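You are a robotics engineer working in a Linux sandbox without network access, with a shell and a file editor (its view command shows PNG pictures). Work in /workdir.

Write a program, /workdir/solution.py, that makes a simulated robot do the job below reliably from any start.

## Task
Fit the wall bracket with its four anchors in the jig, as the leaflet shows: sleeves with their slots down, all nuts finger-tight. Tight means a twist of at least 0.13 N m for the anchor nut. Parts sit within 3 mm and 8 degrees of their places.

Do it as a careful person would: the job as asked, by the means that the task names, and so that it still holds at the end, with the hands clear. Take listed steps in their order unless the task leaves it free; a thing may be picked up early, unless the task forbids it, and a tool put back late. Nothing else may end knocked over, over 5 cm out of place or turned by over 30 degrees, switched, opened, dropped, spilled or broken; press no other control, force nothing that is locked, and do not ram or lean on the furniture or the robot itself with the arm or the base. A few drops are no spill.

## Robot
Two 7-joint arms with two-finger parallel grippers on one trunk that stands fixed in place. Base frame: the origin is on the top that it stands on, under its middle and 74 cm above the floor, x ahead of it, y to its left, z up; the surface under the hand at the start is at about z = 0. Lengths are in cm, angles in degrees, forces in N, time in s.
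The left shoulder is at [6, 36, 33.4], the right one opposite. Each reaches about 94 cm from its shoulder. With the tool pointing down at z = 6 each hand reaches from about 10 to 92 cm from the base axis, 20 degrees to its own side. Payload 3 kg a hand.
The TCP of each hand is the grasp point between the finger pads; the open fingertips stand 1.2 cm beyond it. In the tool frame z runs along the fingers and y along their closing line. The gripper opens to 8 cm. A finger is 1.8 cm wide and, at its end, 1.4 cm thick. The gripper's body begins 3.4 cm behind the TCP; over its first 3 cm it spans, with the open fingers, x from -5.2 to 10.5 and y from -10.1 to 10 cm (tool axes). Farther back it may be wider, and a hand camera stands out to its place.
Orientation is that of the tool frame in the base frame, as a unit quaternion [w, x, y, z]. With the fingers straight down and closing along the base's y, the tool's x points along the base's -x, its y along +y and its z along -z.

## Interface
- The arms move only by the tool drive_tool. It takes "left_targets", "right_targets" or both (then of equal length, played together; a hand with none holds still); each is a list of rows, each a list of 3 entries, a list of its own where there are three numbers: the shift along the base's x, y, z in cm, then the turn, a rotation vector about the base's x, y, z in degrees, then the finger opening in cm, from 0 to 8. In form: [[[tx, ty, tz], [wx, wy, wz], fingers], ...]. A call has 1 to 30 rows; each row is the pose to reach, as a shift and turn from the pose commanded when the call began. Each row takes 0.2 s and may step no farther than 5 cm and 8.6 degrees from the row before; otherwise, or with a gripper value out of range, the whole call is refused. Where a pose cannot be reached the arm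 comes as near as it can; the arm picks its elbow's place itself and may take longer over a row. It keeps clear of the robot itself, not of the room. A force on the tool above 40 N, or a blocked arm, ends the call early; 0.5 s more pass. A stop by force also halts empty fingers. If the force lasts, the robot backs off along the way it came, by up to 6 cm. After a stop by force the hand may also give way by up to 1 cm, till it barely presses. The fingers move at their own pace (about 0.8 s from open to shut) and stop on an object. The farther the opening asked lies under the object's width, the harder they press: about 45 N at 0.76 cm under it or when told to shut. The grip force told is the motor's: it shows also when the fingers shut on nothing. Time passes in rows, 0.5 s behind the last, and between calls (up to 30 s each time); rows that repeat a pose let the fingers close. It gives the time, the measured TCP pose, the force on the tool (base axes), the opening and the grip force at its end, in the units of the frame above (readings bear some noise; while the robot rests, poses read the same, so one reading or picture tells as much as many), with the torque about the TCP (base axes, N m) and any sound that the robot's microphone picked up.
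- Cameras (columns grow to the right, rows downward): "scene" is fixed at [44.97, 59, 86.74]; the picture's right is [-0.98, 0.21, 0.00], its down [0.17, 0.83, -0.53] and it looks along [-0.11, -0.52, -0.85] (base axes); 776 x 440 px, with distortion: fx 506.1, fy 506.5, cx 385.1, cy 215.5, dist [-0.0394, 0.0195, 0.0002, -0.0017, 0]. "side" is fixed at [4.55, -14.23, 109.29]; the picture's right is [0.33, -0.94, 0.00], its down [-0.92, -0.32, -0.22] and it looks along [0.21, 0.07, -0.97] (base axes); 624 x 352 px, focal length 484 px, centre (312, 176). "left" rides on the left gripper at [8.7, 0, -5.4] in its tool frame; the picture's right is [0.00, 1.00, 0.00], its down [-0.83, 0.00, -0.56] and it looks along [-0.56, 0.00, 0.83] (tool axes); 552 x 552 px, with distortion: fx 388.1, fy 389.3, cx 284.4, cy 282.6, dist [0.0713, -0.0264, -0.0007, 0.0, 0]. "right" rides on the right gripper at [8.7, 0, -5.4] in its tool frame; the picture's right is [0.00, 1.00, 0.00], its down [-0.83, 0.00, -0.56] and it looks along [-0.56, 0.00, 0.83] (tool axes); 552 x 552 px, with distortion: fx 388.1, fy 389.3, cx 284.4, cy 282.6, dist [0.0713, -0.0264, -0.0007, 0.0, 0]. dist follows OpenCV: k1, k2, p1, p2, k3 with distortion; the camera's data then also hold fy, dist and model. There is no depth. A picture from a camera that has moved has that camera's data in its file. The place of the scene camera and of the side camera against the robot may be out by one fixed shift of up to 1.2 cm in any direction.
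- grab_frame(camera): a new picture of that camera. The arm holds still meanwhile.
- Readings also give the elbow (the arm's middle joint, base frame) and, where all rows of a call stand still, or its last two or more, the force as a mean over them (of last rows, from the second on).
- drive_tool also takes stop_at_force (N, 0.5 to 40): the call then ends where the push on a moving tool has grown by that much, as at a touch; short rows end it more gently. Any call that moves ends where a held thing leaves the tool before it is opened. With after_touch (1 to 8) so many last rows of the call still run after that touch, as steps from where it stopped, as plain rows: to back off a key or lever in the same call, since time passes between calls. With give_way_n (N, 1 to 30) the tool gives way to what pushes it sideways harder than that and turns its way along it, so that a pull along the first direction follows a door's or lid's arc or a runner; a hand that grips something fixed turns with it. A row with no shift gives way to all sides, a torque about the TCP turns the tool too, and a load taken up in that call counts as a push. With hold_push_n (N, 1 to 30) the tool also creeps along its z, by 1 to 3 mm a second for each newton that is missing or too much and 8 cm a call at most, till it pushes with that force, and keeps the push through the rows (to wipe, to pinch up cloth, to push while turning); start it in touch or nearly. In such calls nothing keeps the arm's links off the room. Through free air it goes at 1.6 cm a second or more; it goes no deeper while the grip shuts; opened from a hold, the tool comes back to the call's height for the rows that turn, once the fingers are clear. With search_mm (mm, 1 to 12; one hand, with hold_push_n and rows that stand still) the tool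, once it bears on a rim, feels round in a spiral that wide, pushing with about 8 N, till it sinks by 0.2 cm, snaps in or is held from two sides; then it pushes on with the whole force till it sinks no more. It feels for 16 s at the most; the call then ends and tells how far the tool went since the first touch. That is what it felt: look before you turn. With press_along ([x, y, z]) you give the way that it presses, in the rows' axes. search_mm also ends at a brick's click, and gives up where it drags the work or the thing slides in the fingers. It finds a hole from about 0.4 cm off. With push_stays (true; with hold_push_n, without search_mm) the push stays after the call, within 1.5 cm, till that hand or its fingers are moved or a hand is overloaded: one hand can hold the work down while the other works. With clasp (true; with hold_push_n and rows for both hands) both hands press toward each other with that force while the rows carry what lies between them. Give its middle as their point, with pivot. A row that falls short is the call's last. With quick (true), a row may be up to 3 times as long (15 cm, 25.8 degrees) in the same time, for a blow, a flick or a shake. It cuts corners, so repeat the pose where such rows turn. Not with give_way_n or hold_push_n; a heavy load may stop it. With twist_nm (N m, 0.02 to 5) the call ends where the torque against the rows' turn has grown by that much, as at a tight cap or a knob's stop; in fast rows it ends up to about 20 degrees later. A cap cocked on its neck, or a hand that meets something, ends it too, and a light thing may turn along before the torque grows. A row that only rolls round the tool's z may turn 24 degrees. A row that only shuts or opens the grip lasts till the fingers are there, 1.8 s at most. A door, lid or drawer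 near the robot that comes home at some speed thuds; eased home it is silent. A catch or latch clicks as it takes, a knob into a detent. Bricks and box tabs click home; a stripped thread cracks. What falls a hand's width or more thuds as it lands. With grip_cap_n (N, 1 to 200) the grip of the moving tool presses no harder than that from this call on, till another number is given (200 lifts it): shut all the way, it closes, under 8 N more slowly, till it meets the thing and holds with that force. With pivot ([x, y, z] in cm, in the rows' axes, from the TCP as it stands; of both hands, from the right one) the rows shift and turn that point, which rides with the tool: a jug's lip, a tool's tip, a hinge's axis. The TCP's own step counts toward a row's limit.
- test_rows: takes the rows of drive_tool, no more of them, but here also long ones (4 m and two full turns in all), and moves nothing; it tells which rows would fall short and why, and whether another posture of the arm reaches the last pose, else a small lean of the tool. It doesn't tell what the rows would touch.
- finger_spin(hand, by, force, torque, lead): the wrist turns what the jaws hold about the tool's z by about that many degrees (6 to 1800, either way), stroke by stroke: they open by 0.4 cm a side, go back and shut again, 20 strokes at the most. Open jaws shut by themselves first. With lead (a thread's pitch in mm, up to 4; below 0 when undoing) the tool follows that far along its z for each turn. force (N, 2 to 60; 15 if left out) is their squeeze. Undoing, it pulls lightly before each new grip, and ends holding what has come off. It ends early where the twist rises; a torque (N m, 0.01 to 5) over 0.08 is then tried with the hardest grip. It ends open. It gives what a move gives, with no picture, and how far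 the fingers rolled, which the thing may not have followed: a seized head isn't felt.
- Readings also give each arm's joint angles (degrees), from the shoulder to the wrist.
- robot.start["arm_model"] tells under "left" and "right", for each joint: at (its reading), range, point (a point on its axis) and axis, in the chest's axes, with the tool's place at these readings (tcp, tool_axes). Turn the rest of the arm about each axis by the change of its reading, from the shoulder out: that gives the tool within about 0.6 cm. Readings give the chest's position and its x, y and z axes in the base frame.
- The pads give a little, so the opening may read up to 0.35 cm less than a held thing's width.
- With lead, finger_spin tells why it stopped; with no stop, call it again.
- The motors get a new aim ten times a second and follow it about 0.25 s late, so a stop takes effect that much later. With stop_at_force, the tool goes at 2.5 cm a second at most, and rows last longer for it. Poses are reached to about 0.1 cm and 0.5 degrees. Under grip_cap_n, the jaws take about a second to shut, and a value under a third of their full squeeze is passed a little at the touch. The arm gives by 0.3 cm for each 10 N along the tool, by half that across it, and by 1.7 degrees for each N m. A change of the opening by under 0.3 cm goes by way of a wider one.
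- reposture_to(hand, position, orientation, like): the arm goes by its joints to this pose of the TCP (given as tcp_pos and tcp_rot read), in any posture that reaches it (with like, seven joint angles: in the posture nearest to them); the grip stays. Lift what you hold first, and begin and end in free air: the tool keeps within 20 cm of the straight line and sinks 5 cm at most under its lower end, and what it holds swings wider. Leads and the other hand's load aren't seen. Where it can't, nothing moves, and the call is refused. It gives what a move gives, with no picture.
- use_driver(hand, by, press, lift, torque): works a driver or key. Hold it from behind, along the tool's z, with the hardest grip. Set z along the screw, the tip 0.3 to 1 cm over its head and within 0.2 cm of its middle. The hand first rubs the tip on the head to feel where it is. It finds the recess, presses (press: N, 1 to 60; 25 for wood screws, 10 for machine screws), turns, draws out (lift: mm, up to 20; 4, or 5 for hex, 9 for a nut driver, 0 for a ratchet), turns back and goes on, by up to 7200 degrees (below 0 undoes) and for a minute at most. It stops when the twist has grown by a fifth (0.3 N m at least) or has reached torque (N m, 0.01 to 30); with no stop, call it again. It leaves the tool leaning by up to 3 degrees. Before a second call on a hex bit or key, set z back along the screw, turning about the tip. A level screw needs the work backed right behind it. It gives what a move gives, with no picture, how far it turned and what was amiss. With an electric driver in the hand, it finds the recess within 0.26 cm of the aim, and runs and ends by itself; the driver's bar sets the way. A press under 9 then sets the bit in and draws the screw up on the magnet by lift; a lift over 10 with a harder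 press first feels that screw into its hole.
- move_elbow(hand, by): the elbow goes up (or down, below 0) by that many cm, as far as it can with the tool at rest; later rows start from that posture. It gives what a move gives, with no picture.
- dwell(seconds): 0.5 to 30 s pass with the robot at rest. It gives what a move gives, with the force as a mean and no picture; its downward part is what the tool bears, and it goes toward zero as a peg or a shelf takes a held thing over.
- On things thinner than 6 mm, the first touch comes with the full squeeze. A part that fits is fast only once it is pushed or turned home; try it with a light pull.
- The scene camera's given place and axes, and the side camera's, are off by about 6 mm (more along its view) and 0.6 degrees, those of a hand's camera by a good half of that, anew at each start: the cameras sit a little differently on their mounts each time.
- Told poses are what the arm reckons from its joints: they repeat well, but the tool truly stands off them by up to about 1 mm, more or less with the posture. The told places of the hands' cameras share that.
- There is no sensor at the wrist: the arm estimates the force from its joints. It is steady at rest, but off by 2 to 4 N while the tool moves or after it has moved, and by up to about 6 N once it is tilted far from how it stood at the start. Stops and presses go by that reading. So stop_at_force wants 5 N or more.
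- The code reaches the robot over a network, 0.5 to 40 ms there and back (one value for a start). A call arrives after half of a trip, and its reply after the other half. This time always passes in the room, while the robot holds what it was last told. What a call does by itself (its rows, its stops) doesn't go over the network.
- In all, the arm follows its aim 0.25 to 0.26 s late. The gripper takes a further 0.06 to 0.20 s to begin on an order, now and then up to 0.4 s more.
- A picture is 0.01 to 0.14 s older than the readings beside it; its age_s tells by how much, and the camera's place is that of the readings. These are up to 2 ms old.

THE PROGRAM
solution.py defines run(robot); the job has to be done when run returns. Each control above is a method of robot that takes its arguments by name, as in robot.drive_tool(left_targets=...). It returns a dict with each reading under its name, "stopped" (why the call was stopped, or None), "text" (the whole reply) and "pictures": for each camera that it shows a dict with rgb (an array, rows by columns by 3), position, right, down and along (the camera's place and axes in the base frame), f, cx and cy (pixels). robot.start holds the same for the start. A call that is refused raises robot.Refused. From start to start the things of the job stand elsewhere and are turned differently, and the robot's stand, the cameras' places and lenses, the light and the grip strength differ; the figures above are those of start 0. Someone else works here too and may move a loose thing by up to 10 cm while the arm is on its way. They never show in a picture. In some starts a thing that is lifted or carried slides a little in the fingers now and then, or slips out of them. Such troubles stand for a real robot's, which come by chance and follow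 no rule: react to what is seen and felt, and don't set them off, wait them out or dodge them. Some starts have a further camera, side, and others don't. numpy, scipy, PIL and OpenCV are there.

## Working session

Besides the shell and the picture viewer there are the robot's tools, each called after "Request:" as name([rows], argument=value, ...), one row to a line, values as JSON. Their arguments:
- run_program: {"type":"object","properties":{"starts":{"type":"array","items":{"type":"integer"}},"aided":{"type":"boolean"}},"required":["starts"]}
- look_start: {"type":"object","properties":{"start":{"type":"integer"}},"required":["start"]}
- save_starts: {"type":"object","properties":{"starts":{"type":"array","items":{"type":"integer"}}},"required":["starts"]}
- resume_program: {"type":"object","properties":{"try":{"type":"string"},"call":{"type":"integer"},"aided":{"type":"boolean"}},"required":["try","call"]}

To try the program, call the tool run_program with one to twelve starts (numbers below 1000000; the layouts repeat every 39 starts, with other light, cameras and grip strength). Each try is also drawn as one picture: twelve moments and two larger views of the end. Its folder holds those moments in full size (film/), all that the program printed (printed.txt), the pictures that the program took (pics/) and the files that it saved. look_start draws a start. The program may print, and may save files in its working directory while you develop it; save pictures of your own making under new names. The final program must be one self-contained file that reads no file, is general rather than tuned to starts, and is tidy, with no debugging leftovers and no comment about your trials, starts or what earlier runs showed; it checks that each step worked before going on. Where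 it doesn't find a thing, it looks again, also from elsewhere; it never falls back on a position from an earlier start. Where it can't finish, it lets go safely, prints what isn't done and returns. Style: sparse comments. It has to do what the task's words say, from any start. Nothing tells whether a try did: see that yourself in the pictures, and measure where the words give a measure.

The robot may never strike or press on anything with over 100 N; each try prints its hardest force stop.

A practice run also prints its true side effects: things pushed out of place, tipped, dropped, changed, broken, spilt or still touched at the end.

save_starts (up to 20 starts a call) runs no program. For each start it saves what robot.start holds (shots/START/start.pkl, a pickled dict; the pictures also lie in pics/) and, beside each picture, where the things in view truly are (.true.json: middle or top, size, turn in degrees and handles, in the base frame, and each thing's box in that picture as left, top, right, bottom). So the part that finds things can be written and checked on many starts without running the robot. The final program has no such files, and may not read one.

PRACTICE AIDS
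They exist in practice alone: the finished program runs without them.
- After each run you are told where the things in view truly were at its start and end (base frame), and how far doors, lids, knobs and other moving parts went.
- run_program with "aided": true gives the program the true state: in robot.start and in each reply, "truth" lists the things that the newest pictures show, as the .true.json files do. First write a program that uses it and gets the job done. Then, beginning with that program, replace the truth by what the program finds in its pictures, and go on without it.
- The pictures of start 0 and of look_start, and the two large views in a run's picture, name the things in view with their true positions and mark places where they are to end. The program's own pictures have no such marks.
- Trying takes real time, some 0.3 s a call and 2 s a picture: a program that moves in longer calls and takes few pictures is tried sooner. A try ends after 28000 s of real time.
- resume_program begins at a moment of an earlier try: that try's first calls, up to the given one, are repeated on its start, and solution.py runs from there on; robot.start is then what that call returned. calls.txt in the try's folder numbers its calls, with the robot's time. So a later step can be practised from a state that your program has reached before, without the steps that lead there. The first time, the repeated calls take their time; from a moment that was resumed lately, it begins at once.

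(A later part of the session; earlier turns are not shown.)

```bash
cd /workdir/dev && cat p5.py
```

```text
KINDS = ('bolt', 'sleeve', 'bracket', 'washer', 'nut')
GRIP_AT = {'bolt': 8.3, 'sleeve': 4.9, 'bracket': 3.1, 'washer': 0.125, 'nut': 0.5}
WIDTH = {'bolt': 1.12, 'sleeve': 1.57, 'bracket': 3.22, 'washer': 2.5, 'nut': 1.86}
SYMMETRY = {'bolt': 60, 'sleeve': 20, 'bracket': 180, 'washer': 20, 'nut': 20}
RELEASE = {'bolt': DECK, 'sleeve': 4.0, 'bracket': SEAT['bracket'], 'washer': 9.9, 'nut': TIP - 0.1}
PITCHES = {0: 0.0, 10: 0.7, -10: 0.7, 20: 1.0, -20: 1.2, 30: 1.5, 40: 2.0, 48: 2.5, 56: 3.0, 65: 3.8}
RINGS = ('washer', 'nut')
PAD = np.array([0, 0, 0.3])
CRUISE, SINK, FAR_SIDE, LEAD = 2.3, 3.5, 69.0, 0.175


class Site:
    """What stands where."""

    def __init__(self):
        self.jig, self.leaflet, self.boards = None, None, {}
        self.loose, self.fitted = [], {}
        self.lean = np.zeros((4, 3))

    def corners(self, kind):
        return [0] if kind == 'bracket' else range(4)

    def vacant(self, kind):
        return [corner for corner in self.corners(kind) if (kind, corner) not in self.fitted]

    def seat(self, kind, corner, jig=None, z=None):
        """A part in its place in the jig, on the bolts as they were last seen to stand."""
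        jig = self.jig if jig is None else jig
        sockets = placed(CORNERS, jig)
        tips, yaw = sockets + self.lean * (kind != 'bolt'), jig[3] + 30 * (kind == 'bolt')
        if kind == 'bracket':
            arms, middle = sockets - sockets.mean(0), tips.mean(0)
            yaw += np.degrees(np.cross(arms, tips - middle)[:, 2].sum() / (arms ** 2).sum())
        else:
            middle = tips[corner]
        return Part(kind, at_height(middle, (SEAT[kind] if z is None else z) + jig[2]), rz(yaw))

    def assembly(self, before):
        """The parts that are in the jig by the time that a kind has its turn."""
        return [self.seat(kind, corner) for kind in KINDS[:KINDS.index(before)] for corner in self.corners(kind)]

    def cloud(self, without=None, parts=None):
        """Points on everything that the hand has to keep clear of."""
        parts = self.loose + list(self.fitted.values()) if parts is None else parts
        points = [placed(JIG_POINTS, self.jig), MAST_POINTS] + [board_points(*board) for board in self.boards.items()]
        points += [] if self.leaflet is None else [leaflet_points(self.leaflet)]
        return np.vstack(points + [solid(part) for part in parts if part is not without])

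    def height(self, R, gap, held=None):
        """The height of the TCP at which the hand and its load pass over all the work."""
        return max([TIP] + [part.top[2] for part in self.fitted.values()]) + CRUISE + lowest(R, gap, held)

    def floor(self, part):
        """The level that the fingertips have to stay above."""
        bottom = solid(part)[:, 2].min()
        if part.kind == 'washer' and bottom > RAIL - 0.3:
            return bottom - (RAIL - DECK)
        return bottom if part.tilt > 8 and not part.lying else min((0.0, DECK, RAIL, 3.2), key=lambda z: abs(z - bottom))

    def on_jig(self, part):
        return within(solid(part), self.jig, JIG_HALF).any()


class Grip:
    """One way of taking a part: the tool's pose, and the way there from above."""

    def __init__(self, arm, part, p, R, style, q, cost):
        self.arm, self.part, self.p, self.R, self.q, self.cost = arm, part, p, R, q, cost
        self.held = part.carried(-p @ R, R.T)
        self.width, self.gap, self.pinch = style.width, style.width + style.slack, style.pinch
        self.route = None


# Yaws come with costs of their own. Shift moves the grip along the level, lift upward, back along the fingers.
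# A pinch has the fingertips on the floor.
Style = namedtuple('Style', 'cost pitch yaws width slack shift lift back pinch', defaults=(1.4, 0.0, 0.0, 0.0, False))


def grip_styles(part, floor):
    width, both = WIDTH[part.kind], [(0, 0), (180, 0)]
    across = [(90, 0), (270, 0)]
    if part.lying and part.kind == 'nut':
        styles = [Style(cost + abs(shift), pitch, both, 2.1, shift=shift)
                  for pitch, cost in ((45, 0), (30, 0.5), (0, 1.5)) for shift in (0, -0.6, 0.6)]
        styles += [Style(5 + lift, 0, across, LENGTH['nut'], lift=lift) for lift in (0, DECK)]
    elif part.lying:
        leans = ((50, 0, 0), (42, 0, 0.7), (-25, 180, 2.0), (-12, 180, 2.5), (0, 180, 3.0), (0, 0, 4.0), (25, 0, 4.0), (25, 180, 4.0))
        styles = [Style(cost + 0.6 * down + 2 * lift, pitch, [(yaw, 0)], width, shift=down * (1 if yaw == 0 else -1), lift=lift)
                  for pitch, yaw, cost in leans for down in range(5) for lift in (0, 0.4)]
        styles += [Style(6 + lift, 0, across, LENGTH['sleeve'], lift=lift) for lift in (0, 0.4) if part.kind == 'sleeve']
    elif part.kind == 'nut':
        yaws = [(a, (0.3, 0.9, 0.6, 0, 0.6, 0.9)[a // 10 % 6]) for a in range(0, 360, 10)]
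        styles = [Style(cost + 3 * abs(shift), pitch, yaws, width, shift=shift)
                  for pitch, cost in PITCHES.items() if pitch < 50 for shift in (0, -0.55, 0.55)]
    elif part.kind == 'washer':
        yaws = [(a, 0) for a in range(0, 360, 8)]
        styles = [Style(1.2 + abs(pitch) / 5, pitch, yaws, width, lift=part.pos[2] - floor, pinch=True) for pitch in (0, 8, -8)]
        styles += [Style(cost, pitch, yaws, width) for pitch, cost in PITCHES.items() if pitch < 50 and part.pos[2] > floor + 0.5]
    else:
        yaws = both if part.kind == 'bracket' else [(a, 0) for a in range(0, 360, 12)]
        styles = [Style(cost, pitch, yaws, width) for pitch, cost in PITCHES.items() if abs(pitch) != 10 or part.kind == 'bracket']
        styles += [style._replace(cost=style.cost + 0.9, back=0.65) for style in styles if style.pitch >= 30 and part.kind != 'bracket']
    return styles + [style._replace(cost=style.cost + 1.2, slack=0.7) for style in styles]


def grip_point(part, R, style, floor):
    """Where the TCP is to be."""
    inside = np.array([0, 0, 0.85]) if part.kind in RINGS and not part.lying else PAD + style.back * UP
    p = (part.middle if style.width > 5 else part.pos + part.axis * GRIP_AT[part.kind]) - R @ inside
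    short = floor + style.lift + 0.15 + 0.9 * abs(R[2, 0]) + 1.2 * abs(R[2, 2]) - p[2]
    corner = np.clip(R[2, 0], -0.6, 0.6) * (short > 0 and part.kind == 'nut')
    return p + max(short, 0) * UP + unit(at_height(R[:, 0], 0)) * (style.shift + 0.7 * corner)


def at_rest(part):
    """How a part comes to rest that is let go of just over the table."""
    if abs(part.axis[2]) > 0.55:
        return Part(part.kind, at_height(part.middle, 0), rz(heading(part.rot[:, 0])))
    return part.carried(-solid(part)[:, 2].min() * UP, np.eye(3))


def samples(route, step=1.5):
    return np.vstack([route[:1]] + [np.linspace(a, b, int(norm(b - a) / step) + 2)[1:] for a, b in zip(route, route[1:])])


def foremost(p, R, gap):
    return (p[:, :1] + R[:, 0] @ hand_corners(gap).T).max(1)


def load_is_clear(cloud, held, p, R):
    """Whether a held part passes over the cloud at all these poses."""
    points = (solid(held)[::3] @ R.transpose(0, 2, 1) + p[:, None]).reshape(-1, 3)
    cloud = cloud[cloud[:, 2] > points[:, 2].min() - 0.2]
    return not len(cloud) or cKDTree(cloud * [1, 1, 0.7]).query(points * [1, 1, 0.7])[0].min() > 0.6


class Planner:
    """Chooses arms, grips and ways."""

    def __init__(self, site, arms):
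        self.site, self.arms, self.failed, self.shunned = site, arms, [], []

    def rate(self, arm, p, R, gap, cloud, seed=None):
        q, cost = arm.rate(p, R, gap, cloud, seed)
        cost[foremost(p, R, gap) > FAR_SIDE] = np.inf
        for other, place, rotation in self.failed:
            cost += (other is arm) * (norm(p - place) < 2) * (0.4 + 2.1 * (norm(rotvec(R @ rotation.T)) < 14))
        return q, cost

    def grips(self, part, cloud, style):
        """The grips of one style that the hand has room for and an arm can reach."""
        start = part.yaw if part.lying or part.kind in ('bracket', 'nut') else 0
        R = np.array([tool(start + yaw, style.pitch) for yaw, _ in style.yaws])
        p = np.array([grip_point(part, rotation, style, self.site.floor(part)) for rotation in R])
        roomy = np.nonzero(hand_room(cloud, p, R, style.width, 0.1) > 0)[0]
        for arm in self.arms if len(roomy) else ():
            for k, q, cost in zip(roomy, *self.rate(arm, p[roomy], R[roomy], style.width + style.slack, cloud)):
                if np.isfinite(cost):
                    cost += style.cost + style.yaws[k][1] + 0.4 * arm.parked + np.abs(q - arm.joints()).max() / 400
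                    yield Grip(arm, part, p[k], R[k], style, q, cost)

    def way_up(self, grip, cloud):
        """Finds the grip's way between the part and the travelling height."""
        arm, part, p, R = grip.arm, grip.part, grip.p, grip.R
        lift = p + UP * (0.6 if part.lying or part.pos[2] < 0.6 else {'bolt': 2.6, 'sleeve': 1.9}.get(part.kind, 0.6))
        top, outward = self.site.height(R, grip.gap, grip.held), unit(at_height(p - arm.base, 0))
        crowd = np.vstack([cloud, solid(part)])
        for way in (UP, -R[:, 2], unit(UP + outward), unit(UP + 2.2 * outward)):
            bend = lift + way * min(12, (top - lift[2]) / way[2])
            route = np.array([p, lift, bend, at_height(bend, top)])
            path = samples(route)
            turns = np.tile(R, (len(path), 1, 1))
            q, cost = self.rate(arm, path, turns, grip.gap, crowd, grip.q)
            aloft = path[:, 2] > lift[2] + 0.01
            if np.isfinite(cost).all() and (way[2] > 0.999 or load_is_clear(cloud, grip.held, path[aloft], turns[aloft])):
                grip.route, grip.q = route, q[-1]
                return True
        return False

    def best_grip(self, parts, usable=lambda grip: True, scenery=None, limit=np.inf):
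        """The cheapest grip on any of the parts that has a way up and is usable."""
        styles = [(style, part) for part in parts for style in grip_styles(part, self.site.floor(part)) if style.cost < limit]
        styles.sort(key=lambda pair: pair[0].cost)
        clouds, waiting = {part: self.site.cloud(part, scenery) for part in parts}, []
        for (style, part), bound in zip(styles, [style.cost for style, _ in styles[1:]] + [limit]):
            waiting = sorted(waiting + list(self.grips(part, clouds[part], style)), key=lambda grip: grip.cost)
            while waiting and waiting[0].cost < min(bound + 0.4 * (bound > style.cost), limit):
                grip = waiting.pop(0)
                if self.way_up(grip, clouds[grip.part]) and usable(grip):
                    return grip
        return None

    def deliveries(self, arm, held, p, R, cloud, extra):
        """Those poses at which a held part can be let go of, the best first, with the posture at the travelling height."""
        gap = max(WIDTH[held.kind], abs(held.axis[1]) * LENGTH[held.kind]) + 0.8
        q, cost = self.rate(arm, p, R, gap, cloud)
        cost = cost + extra + np.abs(q - arm.joints()).max(1) / 300
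        if held.kind == 'nut' and p[0, 2] > TIP:
            cost += arm.roll_left(q, 1) / 50
        for k in np.argsort(cost)[:min(np.isfinite(cost).sum(), 8)]:
            path = samples(np.array([p[k], at_height(p[k], self.site.height(R[k], gap, held))]), 2.5)
            turns = np.tile(R[k], (len(path), 1, 1))
            postures, costs = self.rate(arm, path, turns, gap, cloud, q[k])
            if np.isfinite(costs).all() and (held.kind != 'bracket' or p[k, 2] > TIP or load_is_clear(cloud, held, path, turns)):
                yield p[k], R[k], postures[-1]

    def insertion(self, arm, held, corner, without=None):
        """How a held part is brought into its place, or None."""
        seat = self.site.seat(held.kind, corner, arm.jig, RELEASE[held.kind])
        options = list(itertools.product((0, 1.5, 3.0) if held.kind == 'sleeve' else (0,), range(0, 360, SYMMETRY[held.kind])))
        R, higher = np.array([rz(a) @ seat.rot @ held.rot.T for _, a in options]), np.array(options)[:, 0]
        p = seat.pos - R @ held.pos + np.outer(higher, UP)
        return next(self.deliveries(arm, held, p, R, self.site.cloud(without), higher / 2), None)

    def free_spots(self, arm, kind, near, without=None):
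        """Open places on the table within the arm's easy reach, the best ones first."""
        site, size = self.site, 8.5 if kind == 'bracket' else 1.5
        spots = lattice((20, 2), (50, 2), (0, 1)) + at_height(site.jig, 0)
        cloud = site.cloud(without)
        low, tall = (cKDTree(cloud[cloud[:, 2] > z, :2]).query(spots[:, :2])[0] for z in (0.05, 4.0))
        assembly = norm(np.maximum(np.abs((spots - at_height(site.jig, 0)) @ rz(site.jig[3]))[:, :2] - PLATE_HALF, 0))
        own, other = (norm(spots[:, :2] - one.base[:2]) for one in (arm, arm.other))
        cost = (norm(spots - near) / 40 + np.clip(size + 3.5 - low, 0, 9) + np.clip(8 - tall, 0, 9) / 2
                + np.clip(10 - assembly, 0, 9) / 2 + np.clip(30 - own, 0, 99) / 2 + np.clip(own - 62, 0, 99) / 4
                + np.clip(24 - other, 0, 99) / 2 + np.clip(20 - spots[:, 0], 0, 99) / 4)
        cost[(low < size + 1.2) | (assembly < 6)] = np.inf
        for place in self.shunned:
            cost[norm(spots - place) < 13 + size] = np.inf
        chosen = []
        for k in np.argsort(cost)[:min(np.isfinite(cost).sum(), 200)]:
            if all(norm(spots[k] - spot) > 5 for spot in chosen):
                chosen.append(spots[k])
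        return chosen[:6]

    def deposit(self, arm, held, near, without=None):
        """Where and how to set a held part down, as upright as the hand can turn it, so that it is easy to take again."""
        site, ring = self.site, held.kind in RINGS
        natural = wrap(np.degrees(np.arctan2(held.axis[0], -held.axis[2])), 180 if ring else 360)
        options = [(natural, 0)] + [(pitch, 2 + abs(pitch - natural) / 15) for pitch in (-25, -12, 0, 25, 45) if ring]
        if abs(held.axis[1]) > 0.7:
            options = [(0, 0)]
        elif abs(natural) > 30 and not ring:
            options += [(wrap(natural + 90, 180), 3)]
        R = np.array([tool(yaw, pitch) for pitch, _ in options for yaw in range(0, 360, 30)])
        drop = np.maximum(lowest(R, WIDTH[held.kind] + 0.8) + 0.08, -(R[:, 2] @ solid(held).T).min(1))
        later = site.assembly(held.kind) + [part for part in site.loose if part is not without and KINDS.index(part.kind) > KINDS.index(held.kind)]
        fallback = None
        for spot in self.free_spots(arm, held.kind, near, without):
            p = np.c_[spot[:2] - (R @ held.middle)[:, :2], drop]
            for found in self.deliveries(arm, held, p, R, site.cloud(without), np.repeat([cost for _, cost in options], 12)):
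                part, fallback = at_rest(held.carried(*found[:2])), fallback or found
                if self.best_grip([part], scenery=later, limit=1.4 + 1.2 * (part.kind == 'washer')):
                    return found
                if not part.lying:
                    break
        return fallback

    def line(self, arm, start, goal, cloud, sag=np.inf):
        """The tool's poses on the joints' straight way, lifted by sag at most to pass over the work; None where it isn't clear."""
        q = np.linspace(start, goal, int(np.abs(goal - start).max()) + 2)
        p, R = arm.kin.forward(q)[:2]
        lift = np.maximum(self.site.height(R, arm.opening, arm.held) - p[:, 2], 0)
        p[:, 2] += lift
        steps = np.maximum(norm(np.diff(p, axis=0)) / 3.8, norm(rotvec(R[1:] @ R[:-1].transpose(0, 2, 1))) / 7.0)
        k = np.unique(np.searchsorted(np.cumsum(steps), np.arange(1, steps.sum() - 0.3, 0.95)))
        q, p, R = q[k], p[k], R[k]
        if not len(k) or (lift.max() <= sag and min(arm.body_room(p, R).min() + 0.3, arm.link_room(q, cloud).min() + 1) > 0
                          and hand_room(cloud, p, R, arm.opening).min() > 0 and foremost(p, R, arm.opening).max() < FAR_SIDE + 1
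                          and (arm.held is None or load_is_clear(cloud, arm.held, p, R))):
            return list(zip(p, R))
        return None

    def flight(self, arm, goal):
        """Tool poses that lead high over the work to a posture, or None."""
        cloud, start = self.site.cloud(), arm.nominal()
        for via in ([], [arm.hub(start)], [arm.hub(goal)], [arm.hub(start), arm.hub(goal)], [arm.hub(start, 0), arm.hub(goal, 0)]):
            stops = [start, *via, goal]
            legs = [self.line(arm, a, b, cloud) for a, b in zip(stops, stops[1:])]
            if all(leg is not None for leg in legs):
                return sum(legs, [])
        return None

    def aloft(self, arm, q, cloud):
        """A posture and its pose over that of q, high enough for a move by the joints, or None."""
        p, R = arm.kin.forward(q)[:2]
        p[:, 2] = np.maximum(p[:, 2], self.site.height(R, arm.opening, arm.held) + SINK)
        for out in (0, 5, -5):
            place = p + out * unit(at_height(p[0] - arm.base, 0))
            posture, solved = arm.kin.solve(place, R, q, 24)
            if solved[0] and arm.body_room(place, R)[0] > 0 and hand_room(cloud, place, R, arm.opening)[0] > 0:
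                return posture[0], place[0], R[0]
        return None

    def swing(self, arm, goal):
        """The two ends of a clear move by the joints, or None."""
        cloud = self.site.cloud()
        ends = [self.aloft(arm, q, cloud) for q in (arm.joints(), goal)]
        return ends if all(ends) and self.line(arm, ends[0][0], ends[1][0], cloud, 0) is not None else None
```

```bash
cd /workdir/dev && sed -n 1,290p p6.py
```

```text
def recognise(tracers, part, reach):
    """A loose part, fitted anew near the place where it was seen before."""
    angles = {'nut': (0, -15, 15, 30), 'bracket': (0, -3, 3)}.get(part.kind, (0,)) if part.tilt < 8 else (0, -4, 4)
    guess = seek(tracers, spun(part, angles), reach)[0]
    seen = refine(tracers, guess, *((0.1, 2.0) if part.tilt > 8 else (0.03, 0.3)))
    seen.score = min(seen.score, seek(tracers[-1:], [seen], 0.1)[0].score + 0.15)
    return seen


def in_fingers(view, held):
    """A held part's pose in the tool frame, fitted anew."""
    tracers, model = [Tracer(view)] + [Tracer(view, golden=True)] * (held.kind == 'bolt'), EDGES[held.kind]
    pivot = held.pos + held.axis * GRIP_AT[held.kind]

    def moved(x):
        swing = turn([x[3], x[4], 0], 1)
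        return Part(held.kind, pivot + x[:3] + swing @ (held.pos - pivot), swing @ held.rot @ rz(x[5]))

    def place(x, _):
        part = moved(x).carried(view.tcp, view.rot)
        return part.rot, part.pos

    def rating(x, shifts=np.zeros((1, 3))):
        features = (head_edges, tip_edges) if held.kind == 'bolt' else (model,)
        return np.mean([support(tracers, feature, place, x, shifts @ view.rot.T) for feature in features], 0)

    shifts, tried = lattice((0.3, 0.06), (0.06, 0.06), (1.0, 0.08)), []
    doubt = 0.05 * norm(shifts * [3, 3, 1])
    for pitch, spin in itertools.product(np.arange(-15, 15.1, 1.5), range(-30, 30, 10) if held.kind == 'bolt' else (0,)):
        scores = rating([0, 0, 0, 0, pitch, spin], shifts) - doubt - 0.004 * abs(pitch)
        tried.append((scores.max(), [*shifts[scores.argmax()], 0, pitch, spin]))
    spin = {'bolt': 15, 'bracket': 0.5, 'nut': 2}.get(held.kind, 0.01)
    x = fit(tracers, model, place, np.zeros(6), [0.1, 0.04, 0.3, 0.5, 3, spin], (3, 2.5, 2), max(tried)[1])
    part = moved(x)
    part.score = rating(x)[0]
    note('  in fingers', held.kind, x, round(part.score, 2), 'grid', np.array(max(tried)[1]), round(max(tried)[0], 2))
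    return part


def tip_at(tracers, stud, reach=0.5):
    """The bolt whose threaded end shows near that of the given one."""
    return refine(tracers, seek(tracers, [stud], reach, model=tip_edges)[0], 0.02, 0.1, tip_edges)


class Job:
    """The work, step by step."""

    def __init__(self, robot):
        readings = dict(robot.start)
        self.arms = left, right = [Arm(robot, hand, readings) for hand in HANDS]
        left.other, right.other = right, left
        self.site = Site()
        self.planner = Planner(self.site, self.arms)
        self.arm, self.way_out, self.surveys, self.tops = left, [], 0, {}

    # Getting about

    def swing(self, goal):
        """Goes over the goal by the joints, which keeps the elbow up; tells whether it did."""
        ends = self.planner.swing(self.arm, goal)
        if ends and norm(ends[0][1] - self.arm.pose()[0]) > 1.2:
            self.arm.move(ends[0][1])
        return bool(ends) and self.arm.reposture(*ends[1])

    def travel(self, q, p, R):
        arm, self.way_out = self.arm, []
        change = np.abs(q - arm.joints())
        if (change[:6].max() > 25 or change[6] > 70) and not self.swing(q) and change[:6].max() > 40 and self.swing(arm.hub(q)):
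            self.swing(q)
        if not arm.is_at(p, R):
            poses = self.planner.flight(arm, q)
            if poses is None:
                raise Unreached('there was no clear way')
            arm.follow(poses + [(p, R)], rest=1)

    def fly_to(self, p, R):
        """Travels to a pose in free air, if the arm can take it."""
        q, cost = self.planner.rate(self.arm, p[None], R[None], self.arm.opening, self.site.cloud())
        if np.isfinite(cost[0]):
            self.travel(q[0], p, R)
        return np.isfinite(cost[0])

    def withdraw(self):
        """Back up to the travelling height, the way the hand came, or else edging away from the robot."""
        arm = self.arm
        p, R = arm.pose()
        way = [point for point in self.way_out if point[2] > p[2] + 0.05] or [p]
        top = self.site.height(R, arm.opening, arm.held)
        way += [at_height(way[-1], top)] if way[-1][2] < top - 0.1 else []
        for _ in range(4):
            try:
                arm.follow([(point, R) for point in way], step=3.0, rest=1)
                break
            except Unreached:
                p = arm.pose()[0]
                nearest = min((arm.base, arm.other.base, TRUNK), key=lambda base: norm((p - base)[:2]))
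                away = unit(at_height(p - nearest if norm((p - arm.base)[:2]) < 70 else p - nearest + 3 * (arm.base - p), 0))
                way = [at_height(p + 3 * away, top)]
        self.way_out = []

    def go_to_rest(self):
        arm, q = self.arm, self.arm.rest()
        p, R = (value[0] for value in arm.kin.forward(q)[:2])
        if self.surveys:
            self.travel(q, p, R)
        elif not arm.is_at(p, R) and not arm.reposture(q):
            raise Trouble('an arm could not go to its rest')

    def park(self):
        if not self.arm.parked:
            self.go_to_rest()
            if not self.arm.reposture(self.arm.tucked()):
                raise Trouble('an arm could not be turned out of the way')
            self.arm.parked = True

    def use(self, arm):
        """Brings this arm out, and the other one out of its way."""
        if arm is not self.arm:
            self.park()
            self.arm = arm
        if arm.parked and not arm.reposture(arm.rest()):
            raise Trouble('an arm could not be brought back')
        arm.parked = False

    # Looking

    def view_from(self, p, R):
        q, solved = self.arm.kin.solve(p[None], R[None], self.arm.seeds(p[None], R[None]), 30)
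        return [self.arm.look()] if solved[0] and self.arm.reposture(q[0], p, R) else []

    def view_down(self, camera, pitch=34.3):
        return self.view_from(camera - tool(0, pitch) @ CAMERA_AT, tool(0, pitch))

    def prepare(self):
        """Finds the jig, and measures each hand camera's mount by it."""
        for self.arm in self.arms:
            self.arm.move(at_height(self.arm.pose()[0], 38))
        self.use(self.arms[0])
        for camera in ((38, 4, 48), (30, -8, 46), (30, 20, 46), (44, -16, 48), (44, 26, 48)):
            found = [find_jig(view) for view in self.view_down(np.array(camera, float))]
            if found and found[0][1] > 0.4:
                break
        else:
            raise Trouble('the jig was not found')
        for arm in self.arms:
            self.use(arm)
            self.measure_mount(found[0][0] if arm is self.arms[0] else self.arms[0].jig)
        self.site.jig = np.mean([arm.jig for arm in self.arms], 0)

    def measure_mount(self, jig):
        arm, views = self.arm, []
        bearing = heading(jig[:3] - arm.kin.base)
        for offset in (0, 25):
            for yaw, pitch, z, back in ((-90, 0, 19, 0), (-20, 0, 19, 0), (50, 0, 19, 0), (110, 0, 19, 0), (170, 0, 19, 0),
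                                        (90, 30, 24, 6), (0, 35, 18, 6), (0, -15, 18, -12)):
                yaw = bearing + arm.side * (yaw - offset)
                views += self.view_from(at_height(jig, z) + back * rz(yaw) @ EX, tool(yaw, pitch))
            arm.jig, score = calibrate(views, jig) if len(views) > 4 else (jig, 0)
            note('mount', arm.hand, arm.jig, arm.mount.offset, score, len(views))
            if score > 0.55:
                return
        raise Trouble('the jig was not seen clearly')

    def survey(self):
        """Looks the whole table over, from other places each time."""
        site, views = self.site, []
        shift = np.array([(0, 0), (-3, 6), (3, -6), (-5, -3)][self.surveys % 4])
        for arm in (self.arm, self.arm.other):
            self.use(arm)
            self.go_to_rest()
            ys = [y for y in site.jig[1] + shift[1] + np.arange(-48, 49, 16) if (y > 0) == (arm.side > 0)][::arm.side]
            taken = []
            for x, pitch, row in ((41, 27, ys[::-1]), (24, 34.3, ys)):
                for y in row:
                    taken += self.view_down(np.array([x + shift[0], y, 40.0]), pitch)
            if taken and not self.surveys:
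                balance(taken)
            views += taken
        self.surveys += 1
        bases = [(arm.base, 8.0) for arm in self.arms] + [(TRUNK, 6.0)]
        found = Survey(views, [-4, site.jig[1] - 63], [66, site.jig[1] + 63], site.jig, bases)
        site.loose = found.find_parts(list(site.fitted.values()), {kind: len(site.vacant(kind)) for kind in KINDS})
        site.boards.update(found.boards)
        site.leaflet = site.leaflet if found.leaflet is None else found.leaflet
        note('survey', site.leaflet, site.boards, *site.loose)

    def is_seated(self, tracers, kind, corner):
        """Whether a part shows in its place in the jig."""
        seat = self.site.seat(kind, corner, self.arm.jig)
        tracers = [tracer for tracer in tracers if tracer.shows(seat.top)]
        if not tracers:
            return False
        part = seek(tracers, spun(seat, range(0, 60, 10) if kind == 'nut' else (-2, 0, 2) if kind == 'bracket' else (0,)), 0.25)[0]
        part = refine(tracers, part, 0.1, 0.5)
        note('  seated?', kind, corner, part.middle - seat.middle, round(part.score, 2), round(part.tilt, 1))
        return part.score > LEAST_SEATED[kind] and norm(part.middle - seat.middle) < 0.4

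    def watch_tips(self, tracers):
        """Notes how the bolts stand."""
        for corner in range(4):
            socket = placed(CORNERS, self.arm.jig)[corner] + UP * (DECK + self.arm.jig[2])
            watching = [tracer for tracer in tracers if tracer.shows(socket + UP * LENGTH['bolt'])]
            if ('bolt', corner) in self.site.fitted and watching:
                stud = tip_at(watching, Part('bolt', socket + self.site.lean[corner]))
                note('  tip', corner, stud.top - socket, round(stud.score, 2))
                if stud.score > 0.45:
                    self.site.lean[corner] = at_height(stud.top - socket, 0)

    def views_of_jig(self):
        """Tracers of ever more views of the jig with the empty hand."""
        bearing = heading(self.site.jig[:3] - self.arm.kin.base)
        for yaw in (0, 80, -80):
            R = tool(bearing + yaw, 12)
            if self.fly_to(at_height(self.site.jig, 21) + 5 * rz(bearing + yaw) @ EX, R):
                yield Tracer(self.arm.look())

    def confirm(self, kind, corner):
        """Checks a part that was just let go of, from more sides if need be."""
        tracers = []
        for tracer in itertools.chain([Tracer(self.arm.look())], self.views_of_jig()):
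            tracers.append(tracer)
            self.watch_tips(tracers)
            if self.is_seated(tracers, kind, corner):
                return
        raise Trouble(f'a {kind} is not in its place')

    def inspect(self):
        """Finds out anew what is in the jig, as far as it shows."""
        site, tracers = self.site, list(self.views_of_jig())
        self.watch_tips(tracers)
        for kind in KINDS[2 * (('bracket', 0) in site.fitted):]:
            for corner in site.corners(kind):
                if kind == 'nut' or (kind == 'washer' and ('nut', corner) in site.fitted):
                    continue
                if self.is_seated(tracers, kind, corner):
                    site.fitted[kind, corner] = site.seat(kind, corner)
                else:
                    site.fitted.pop((kind, corner), None)
            if site.vacant(kind):
                break

    # Handling

    def approach(self, grip):
        """Brings the open fingers round the part; gives the part as seen, or None if it has to be planned for anew."""
        arm, part, R = grip.arm, grip.part, grip.R
        self.use(arm)
        arm.opening = grip.gap
        self.travel(grip.q, grip.route[-1], R)
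        if not arm.can_follow([(point, R) for point in grip.route[-2::-1]]):
            raise Unreached(f'a {part.kind} is out of reach')
        if abs(arm.read('finger_gap') - grip.gap) > 0.2:
            arm.fingers(grip.gap)
        tracers, route = [], grip.route
        for near in (False, True):
            if near:
                self.way_out = route[1:]
                arm.follow([(point, R) for point in route[-2:1:-1] if point[2] > above[2]] + [(above, R)], rest=1)
            tracers.append(Tracer(arm.look()))
            seen = recognise(tracers, part, 0.3 if near else 1.0)
            note('  seen', seen, seen.middle - grip.part.middle)
            if seen.score < LEAST_SCORE[part.kind] - 0.05:
                raise Trouble(f'a {part.kind} is no longer where it was')
            swing = rz(wrap(seen.yaw - grip.part.yaw, 60) if part.lying or part.kind in ('bracket', 'nut') else 0)
            if norm(seen.middle - grip.part.middle) > 0.6 or norm(rotvec(swing)) > 10:
                self.site.loose[self.site.loose.index(grip.part)] = seen
                self.withdraw()
                return None
            part, R = seen, swing @ grip.R
            route = grip.route + at_height(seen.middle + swing @ (grip.p - grip.part.middle) - grip.p, 0)
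            above = route[1] + unit(route[2] - route[1]) * max(0.3, 3.2 - norm(route[1] - route[0]))
        self.way_out = route[1:]
        arm.follow([(point, R) for point in (above, route[1])], step=1.0, stop_at_force=10)
        arm.follow([(point, R) for point in steps(route[1], route[0], [route[0][2]])], rest=1, stop_at_force=10)
        if arm.pose()[0][2] > route[0][2] + 0.2:
            raise Trouble(f'the fingers met something on the way to a {part.kind}')
        return part

    def pick(self, grip):
        """Takes a part and lifts it; tells whether it was where the plan had it."""
        note('pick', grip.arm.hand, grip.part, 'yaw', round(heading(grip.R[:, 1]) - 90), 'pitch', round(np.degrees(np.arcsin(grip.R[2, 0]))), 'cost', round(grip.cost, 2), grip.q)
        try:
            part = self.approach(grip)
            if part is None:
                return False
            arm = self.arm
            if grip.pinch:
                arm.descend(arm.pose()[0][2] - 0.6, 0.08, 6)
```

```bash
cd /workdir/dev && sed -n 290,545p p6.py; cat tail.py run_a.py run_r.py mk.sh mkr.sh mock.py mm.sh
```

```text
                arm.descend(arm.pose()[0][2] - 0.6, 0.08, 6)
                arm.move(arm.pose()[0] + 0.08 * UP)
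            if not -0.3 < arm.fingers(0) - grip.width < 0.35:
                raise Trouble(f'the fingers did not get hold of a {part.kind}')
        except Unreached:
            self.planner.failed += [(grip.arm, grip.p, grip.R)] * 3
            self.withdraw()
            return False
        except Trouble:
            self.planner.failed.append((grip.arm, grip.p, grip.R))
            raise
        p, R = arm.pose()
        held = part.carried(-p @ R, R.T)
        centring = (held.pos + held.axis * GRIP_AT[part.kind]) * [part.kind in ('bolt', 'sleeve', 'washer') and not part.lying, 1, 0]
        arm.held, arm.width = Part(part.kind, held.pos - centring, grip.held.rot), arm.read('finger_gap')
        self.site.loose.remove(grip.part)
        self.withdraw()
        return True

    def check_load(self):
        """Measures how the part lies in the fingers."""
        view = self.arm.look()
        held = in_fingers(view, self.arm.held)
        if held.score > 0.3:
            self.arm.held = held
        return view

    def release(self):
        self.arm.let_go(self.arm.width + 0.8)
        self.withdraw()

    def set_aside(self):
        """Sets what is held down on a free piece of the table."""
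        arm = self.arm
        self.check_load()
        found = self.planner.deposit(arm, arm.held, arm.pose()[0])
        if found is None:
            raise Trouble(f'there is no room to set a {arm.held.kind} down')
        p, R, q = found
        note('set aside', arm.held.kind, p, 'pitch', round(np.degrees(np.arcsin(R[2, 0]))))
        self.travel(q, at_height(p, self.site.height(R, arm.opening, arm.held)), R)
        arm.move(p + 1.8 * UP, R)
        arm.follow([(point, R) for point in steps(p + 1.8 * UP, p - 0.4 * UP, [p[2]])], stop_at_force=6)
        self.site.loose.append(at_rest(arm.held.carried(*arm.pose())))
        self.release()

    def line_up(self, corner):
        """Brings the held part over its place; gives the tool's pose for letting go."""
        arm, kind = self.arm, self.arm.held.kind
        for looks in range(4):
            found = self.planner.insertion(arm, arm.held, corner)
            if found is None:
                raise Trouble(f'a {kind} cannot be brought to its place as it is held')
            p, R, q = found
            if looks and norm(rotvec(R @ arm.pose()[1].T)) < 12:
                return p, R
            aside = 3.0 if R[2, 0] > 0.2 and kind != 'bolt' else 0.0
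            self.travel(q, at_height(p - aside * unit(at_height(R[:, 0], 0)), self.site.height(R, arm.opening, arm.held)), R)
            view = self.check_load()
            self.watch_tips([Tracer(view, solid(arm.held.carried(view.tcp, view.rot)))])
        raise Trouble(f'a {kind} keeps shifting in the fingers')

    def lower(self, corner):
        """Lowers the held part into its place; tells whether it went in."""
        arm, kind = self.arm, self.arm.held.kind
        p, R = self.line_up(corner)
        entry = p + UP * ((SOCKET_TOP if kind == 'bolt' else TIP) + arm.jig[2] - (p + R @ arm.held.pos)[2])
        arm.move(at_height(p, arm.pose()[0][2]), R)
        arm.settle(entry + 0.45 * UP, R, arm.held.pos)
        here, R = arm.pose()
        beyond = {'bolt': 0.7, 'bracket': 0.5, 'nut': 0.3}.get(kind, 0.0)
        free = arm.follow([(point, R) for point in steps(here, at_height(here, p[2] - beyond), [entry[2], p[2], p[2] - beyond])], stop_at_force=7)
        short = arm.pose()[0][2] - p[2]
        note('  lowered', kind, corner, 'short', round(short, 2), 'off', (arm.pose()[0] - p)[:2])
        if free and beyond > 0.4 and short < 0.15 - beyond:
            return False
        return short < (entry[2] - p[2] - 2.5 if kind == 'sleeve' else 0.33)

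    def install(self, corner):
        """Puts the held part in its place."""
        arm, kind = self.arm, self.arm.held.kind
        for _ in range(5):
            if self.lower(corner) and (kind != 'nut' or self.start_nut()):
                break
            self.withdraw()
        else:
            raise Trouble(f'a {kind} did not go into its place')
        checkpoint(self, kind, corner)
        self.site.fitted[kind, corner] = self.site.seat(kind, corner)
        if kind == 'nut':
            self.run_down(corner)
        self.release()
        self.confirm(kind, corner)

    # The order of the work

    def move_away(self, parts):
        """Moves one of the parts to a free place; tells whether the hand could get at any."""
        grip = self.planner.best_grip(parts, lambda grip: self.planner.deposit(grip.arm, grip.held, grip.p, grip.part))
        if grip and self.pick(grip):
            self.set_aside()
        return grip is not None

    def free(self, parts):
        """Moves one of the parts, or else something that keeps the hand from them."""
        if self.move_away(parts):
            return True
        movable = [part for part in self.site.loose if part not in parts and (part.kind != 'bolt' or part.lying)]
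        staying = [part for part in self.site.loose if part not in movable] + list(self.site.fitted.values())
        grip = self.planner.best_grip(parts, scenery=staying)
        if grip is None:
            return False
        path = samples(grip.route)
        blockers = [part for part in movable if hand_room(solid(part), path, np.tile(grip.R, (len(path), 1, 1)), grip.gap).min() <= 0]
        self.planner.shunned.append(grip.part.middle)
        return bool(blockers) and self.move_away(blockers)

    def in_the_way(self):
        """The loose parts that the growing assembly would shut in."""
        site, out = self.site, []
        for part in site.loose:
            if part.kind != 'bolt' and not getattr(part, 'cleared', False):
                near = norm(part.middle[:2] - site.jig[:2]) < 24
                limit = 2.2 if part.kind != 'washer' else np.inf
                if site.on_jig(part) or (near and not self.planner.best_grip([part], scenery=site.assembly(part.kind), limit=limit)):
                    out.append(part)
                else:
                    part.cleared = True
        return out

    def advance(self, kind):
        """One more part of the kind goes into the jig, or something is moved to that end."""
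        site, planner = self.site, self.planner
        corner = site.vacant(kind)[0]
        parts = [part for part in site.loose if part.kind == kind]
        if not parts:
            raise Trouble(f'a {kind} was not found')
        blocking = self.in_the_way()
        if blocking and self.free(blocking):
            return
        if any(site.on_jig(part) for part in blocking):
            raise Trouble('no hand can get at a part that lies on the jig')
        for part in blocking:
            part.cleared = True

        def fits(grip):
            square = kind != 'nut' or (grip.held.axis[2] < -0.997 and abs(grip.R[2, 2]) > 0.997)
            return square and planner.insertion(grip.arm, grip.held, corner, grip.part)

        grip = planner.best_grip(parts, fits)
        if grip is None:
            if not self.free(parts):
                raise Trouble(f'no hand can get at a {kind}')
        elif self.pick(grip):
            self.install(corner)

    def recover(self):
        """Gets the hand out and empty, and takes stock."""
        arm = self.arm
        if arm.held is None and arm.opening < 0.5:
            arm.fingers(max(arm.read('finger_gap'), arm.width) + 1.0)
        self.withdraw()
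        if arm.held is not None:
            self.set_aside()
        if self.site.fitted:
            self.inspect()
        self.survey()

    def assemble(self, fresh=True):
        if fresh:
            self.survey()
        troubles, shaken = 0, False
        for _ in range(70):
            kinds = [kind for kind in KINDS if self.site.vacant(kind)]
            try:
                if shaken:
                    self.recover()
                    shaken = False
                elif kinds:
                    self.advance(kinds[0])
                else:
                    return
            except Trouble as trouble:
                print('Trying again:', trouble)
                troubles, shaken = troubles + 1, True
                if troubles > 8:
                    raise
        raise Trouble('the work makes no headway')

    # Nuts

    def start_nut(self):
        """Turns the held nut on the bolt's end; tells whether the thread took it."""
        arm = self.arm
        height = arm.pose()[0][2]
        self.axis = at_height(arm.held.carried(*arm.pose()).pos, height + 0.08)
        angle = min(290, arm.roll_left(arm.joints(), -1) - 10)
        self.turned = -arm.roll(-angle, self.axis, -LEAD * angle / 360 * UP)[0]
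        note('  started', angle, self.turned, 'sank', round(height - arm.pose()[0][2], 3), 'of', round(LEAD * angle / 360, 3), arm.read('wrist_torque'))
        arm.look()
        return height - arm.pose()[0][2] > 0.5 * LEAD * angle / 360

    def regrip(self):
        """Winds the hand back round the nut."""
        arm = self.arm
        arm.let_go(arm.width + 0.75)
        angle = min(300, (arm.roll_left(arm.joints(), 1) - 10) // 60 * 60)
        p = arm.pose()[0]
        if angle > 0:
            arm.roll(angle, p, self.axis - p - LEAD * min(self.turned / 360, 6) * UP)
        if not 1.6 < arm.fingers(0) < 2.4:
            raise Trouble('a nut is no longer on its bolt')

    def run_down(self, corner):
        arm = self.arm
        while self.turned < 2700:
            self.regrip()
            slow = self.turned > 1750
            angle = min(arm.roll_left(arm.joints(), -1) - 10, EXP['step'] * 28 if slow else min(290, 1850 - self.turned))
            did, stopped = arm.roll(-angle, arm.pose()[0], -LEAD * angle / 360 * UP, EXP['step'] if slow else 24, twist_nm=EXP['snug'] if slow else 0.12)
            self.turned -= did
            note('  stroke', round(angle), round(did), stopped, 'sum', round(self.turned), arm.pose()[0], arm.read('wrist_torque'), arm.read('ft_force'), arm.read('finger_gap'))
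            if stopped or slow:
                arm.look()
            if stopped and self.turned > 1750:
                break
        self.tops[corner] = self.axis, arm.pose()

    def tighten(self):
        for corner in (0, 3, 1, 2):
            checkpoint(self, 'tighten', corner)
            arm = self.arm
            axis, (p, R) = self.tops[corner]
            p = at_height(self.site.seat('nut', corner, arm.jig).pos, p[2])
            R = np.array([tool(heading(R[:, 1]) - 90 + a) for a in range(0, 360, 60)])
            q, cost = self.planner.rate(arm, np.tile(p, (6, 1)), R, 2.9, self.site.cloud())
            k = np.argmin(cost + 9 * (arm.roll_left(q, -1) < 130))
            arm.opening = 2.9
            self.travel(q[k], at_height(p, self.site.height(R[k], 2.9)), R[k])
            self.watch_tips([Tracer(arm.look())])
            p = at_height(self.site.seat('nut', corner, arm.jig).pos, p[2])
            arm.settle(p + 1.3 * UP, R[k])
            arm.descend(p[2], 0.3)
            arm.fingers(0)
            note('  before', arm.read('wrist_torque'))
            did, stopped = arm.roll(-100, arm.pose()[0], np.zeros(3), 3.5, twist_nm=EXP['tight'])
            note('  tight', corner, round(did), stopped, arm.read('wrist_torque'), arm.read('ft_force'), arm.read('finger_gap'))
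            arm.look()
            self.release()
        self.inspect()
        self.park()


import pickle, time, traceback, os
np.set_printoptions(precision=2, suppress=True, linewidth=250)
_log = open('log.txt', 'w'); _t0 = time.time(); _S = {'pics': [], 'calls': 0, 'clock': 0}
def note(*a): _log.write(' '.join(map(str, a)) + '\n'); _log.flush()
_print = print
def print(*a): note('PRINT', *a); _print(*a)
Part.__repr__ = lambda s: '<%s %s y%.0f t%.0f s%.2f>' % (s.kind, s.middle, s.yaw, s.tilt, s.score)
def remarks(r):
    x = [l[:150] for l in r['text'].split('\n') if not l.startswith(('left_', 'right_', 'chest', 'clock', 'left joints', 'right joints', 'taken'))]
    return '#%d %.0fs %s' % (_S['calls'], time.time() - _t0, x or '')
class Spy:
    def __init__(s, robot): s.robot = robot; s.start = robot.start; s.Refused = robot.Refused
    def __getattr__(s, name):
        def call(**kw):
            _S['calls'] += 1
            try: r = getattr(s.robot, name)(**kw)
            except s.robot.Refused as e: note('  REFUSED', name, e); raise
            _S['clock'] = r.get('clock', _S['clock'])
            if name == 'grab_frame':
                job = _S['job']; arm = job.arm; pic = {k: v for k, v in r['pictures'][kw['camera']].items() if k != 'rgb'}
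                _S['pics'].append(dict(call=_S['calls'], pic=pic, hand=kw['camera'], tcp=np.array(r.get(arm.hand + '_tcp_pos', arm.pose()[0])), gap=arm.read('finger_gap'), truth=r.get('truth'), held=arm.held and (arm.held.kind, arm.held.pos, arm.held.rot), by=[f.name for f in traceback.extract_stack()[-8:-3]]))
                if r.get('truth') and job.site.jig is not None:
                    T = [t for t in r['truth'] if 'block' not in t['name'] and 'jig' not in t['name'] and (norm(np.array(t['centre'][:2]) - arm.pose()[0][:2]) < 4.5 or 'bracket' in t['name'] and t['centre'][2] > 9) and 'survey' not in _S['pics'][-1]['by']]
                    if T: note('    TRUTH', *['%s %s y%d t%d' % (t['name'].split()[-1], t['centre'], t['yaw'], t['tilt']) for t in T])
            return r
        return call
def dump(job):
    P = lambda p: (p.kind, p.pos, p.rot, p.score)
    site = job.site
    return dict(jig=site.jig, leaflet=site.leaflet, boards=dict(site.boards), loose=[P(p) for p in site.loose], fitted={k: P(p) for k, p in site.fitted.items()}, lean=site.lean.copy(),
                arms=[dict(offset=a.mount.offset, gain=a.mount.gain, jig=a.jig, held=a.held and P(a.held), width=a.width, opening=a.opening, parked=a.parked) for a in job.arms],
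                arm=job.arms.index(job.arm), surveys=job.surveys, readings={k: v for k, v in job.arm.readings.items() if k not in ('pictures', 'truth')}, calls=_S['calls'], clock=_S['clock'], way_out=job.way_out, tops=dict(job.tops))
def restore(job, d):
    site = job.site; site.jig, site.leaflet, site.lean = d['jig'], d['leaflet'], d['lean']; site.boards.update(d['boards'])
    site.loose = [Part(*p) for p in d['loose']]; site.fitted = {k: Part(*p) for k, p in d['fitted'].items()}
    for a, e in zip(job.arms, d['arms']):
        a.mount.offset, a.mount.gain, a.jig, a.held, a.width, a.opening, a.parked = e['offset'], e['gain'], e['jig'], e['held'] and Part(*e['held']), e['width'], e['opening'], e['parked']
    job.tops = d.get('tops', {})
    job.arm, job.surveys, job.way_out = job.arms[d['arm']], d['surveys'], d['way_out']
def checkpoint(job, *tag):
    _S.setdefault('states', []).append((tag, dump(job))); note('CHECKPOINT', len(_S['states']) - 1, *tag, 'call', _S['calls'], 'clock', _S['clock'])
    save()
def save(): pickle.dump({k: v for k, v in _S.items() if k != 'job'}, open('record.pkl', 'wb'))
_advance = Job.advance
def _adv(self, kind):
    checkpoint(self, 'advance', kind); t = time.process_time(); _advance(self, kind); note('cpu', round(time.process_time() - t, 1))
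Job.advance = _adv
EXP = {}
def run(robot):
    job = _S['job'] = Job(Spy(robot))
    h = int(robot.start['pictures']['scene']['rgb'].sum())
    EXP.update(step=(4, 8)[h % 2], snug=(0.04, 0.07, 0.1)[h // 2 % 3], tight=(0.18, 0.25)[h // 6 % 2]); note('EXP', EXP)
    try:
        job.prepare(); job.assemble(); job.tighten()
    except Exception:
        note(traceback.format_exc()); _print(traceback.format_exc()[-200:])
    checkpoint(job, 'end')
EXP = dict(step=6, snug=0.06, tight=0.2)
def run(robot):
    d = pickle.load(open('/workdir/runs/TRY/record.pkl', 'rb'))['states'][STATE][1]
    start = dict(d['readings']); start.update({k: v for k, v in robot.start.items() if k.startswith(HANDS)}); robot.start = start
    job = _S['job'] = Job(Spy(robot)); restore(job, d); _S['calls'] = d['calls']
    try:
        job.assemble(False); job.tighten()
    except Exception:
        note(traceback.format_exc()); _print(traceback.format_exc()[-300:])
    checkpoint(job, 'end')
#!/bin/sh
cd /workdir/dev; cat p1.py p2.py p3.py p4.py p5.py p6.py tail.py ${1:-run_a.py} > ../solution.py; python3 -c "import ast;ast.parse(open('/workdir/solution.py').read())"; python3 -m pyflakes ../solution.py 2>/dev/null | head
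#!/bin/sh
# usage: mkr.sh try state [runfile]
cd /workdir/dev; sed "s/TRY/$1/; s/STATE/$2/" ${3:-run_r.py} > /tmp/run_r.py; ./mk.sh /tmp/run_r.py
from lib import *
import lib
START=load('/workdir/shots/39/start.pkl')
class Mock:
    class Refused(Exception): pass
    def __init__(s):
        s.start=dict(START); s.r={k:v for k,v in START.items() if k.startswith(HANDS)}; s.t=0; s.job=None; s.n=0
    def arm(s,h): return s.job.arms[HANDS.index(h)]
    def put(s,h,p,R,q):
        s.r[h+'_tcp_pos']=list(p); s.r[h+'_tcp_rot']=list(np.roll(Rotation.from_matrix(R).as_quat(),1)); s.r[h+'_joint angles']=list(q)
    def reply(s,**k): s.n+=1; return dict(s.r,clock=round(s.t,1),stopped=None,text='',**k)
    def drive_tool(s,**kw):
        h='left' if 'left_targets' in kw else 'right'; rows=kw[h+'_targets']; a=s.arm(h); p0,R0=a.pose(); q=a.joints(); assert 1<=len(rows)<=30,len(rows)
        pp,pR=p0,R0
        for sh,w,g in rows:
            p,R=p0+sh,turn(w,1)@R0
            if kw.get('stop_at_force')==6: p[2]=max(p[2],lowest(R,2))
            assert norm(p-pp)<=5 and (norm(rotvec(R@pR.T))<=8.6 or norm(R[:,2]-pR[:,2])<.01),(norm(p-pp),norm(rotvec(R@pR.T))); pp,pR=p,R
            qq,ok=a.kin.solve(p[None],R[None],q,14,0); q=qq[0]
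            if not ok[0]: print('   MOCK unreachable',p,q)
        s.t+=.2*len(rows)+.5; s.put(h,p,R,q)
        s.r[h+'_finger_gap']=g if g>0 else (s.width if a.held is None else a.width)
        return dict(s.reply(),stopped='touch' if kw.get('stop_at_force') in (6,7) else None)
    def reposture_to(s,hand,position,orientation,like):
        s.t+=1+np.abs(s.arm(hand).joints()-like).max()/50
        s.R=getattr(s,'R',0)+1; s.put(hand,position,Rotation.from_quat(np.roll(orientation,-1)).as_matrix(),like); return s.reply()
    def test_rows(s,**k): return dict(text='every row is in reach')
def simulate(d,verbose=False):
    m=Mock(); job=m.job=Job(m); site=job.site
    site.jig,site.leaflet=d['jig'],d['leaflet']; site.boards.update(d['boards']); site.loose=[Part(*p) for p in d['loose']]
    for a in job.arms:
        a.jig=site.jig; job.arm=a; job.park()
    job.survey=lambda:None; job.surveys=1
    if not os.environ.get('R'): job.recover=getattr(Job,'stop',lambda s:(_ for _ in ()).throw(KeyError)).__get__(job)
    ap=job.approach
    def approach(grip): m.width=grip.width; return ap(grip)
    job.approach=approach
    lib.EXP=dict(step=6,snug=.06,tight=.2)
    t=time.time()
    try: job.assemble(); job.tighten(); res='ok'
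    except (Trouble,KeyError) as e: res='FAIL '+str(e)
    return res,'sim %.0f calls %d swings %d cpu %.0f'%(m.t,m.n,m.R,time.time()-t)
Arm.look=lambda s:None
lib.Tracer=lambda *a:None
lib.recognise=lambda tr,part,reach:Part(part.kind,part.pos,part.rot,.9)
Job.check_load=lambda s:type('V',(),dict(tcp=s.arm.pose()[0],rot=s.arm.pose()[1]))
Job.watch_tips=lambda s,t:None
Job.confirm=lambda s,k,c:None
Job.inspect=lambda s:None
def _note(*a):
    if str(a[0]).startswith(('pick','set aside','  travel')) or os.environ.get('V'): print(*a)
lib.note=_note
if __name__=='__main__':
    D=load('sites.pkl')
    for k in (map(int,sys.argv[1:]) if sys.argv[1:] else D):
        print('=====',k); print(k,*simulate(D[k]))
#!/bin/bash
L=("$@"); n=${#L[@]}; h=$(( (n+1)/2 ))
(python3 mock.py ${L[@]:0:$h} > m1.txt 2>&1 &  python3 mock.py ${L[@]:$h} > m2.txt 2>&1; wait); cat m1.txt m2.txt | sed 's/cost \([0-9.]*\).*/c\1/; s/ s0\...>/>/' | grep -v "pitch 0 c[01]\|pitch -\?[12]0 c[01]" | cut -c1-150 | awk '/=====/{n=0} !/MOCK/ || n++<2' | grep "${G:-.}"
```

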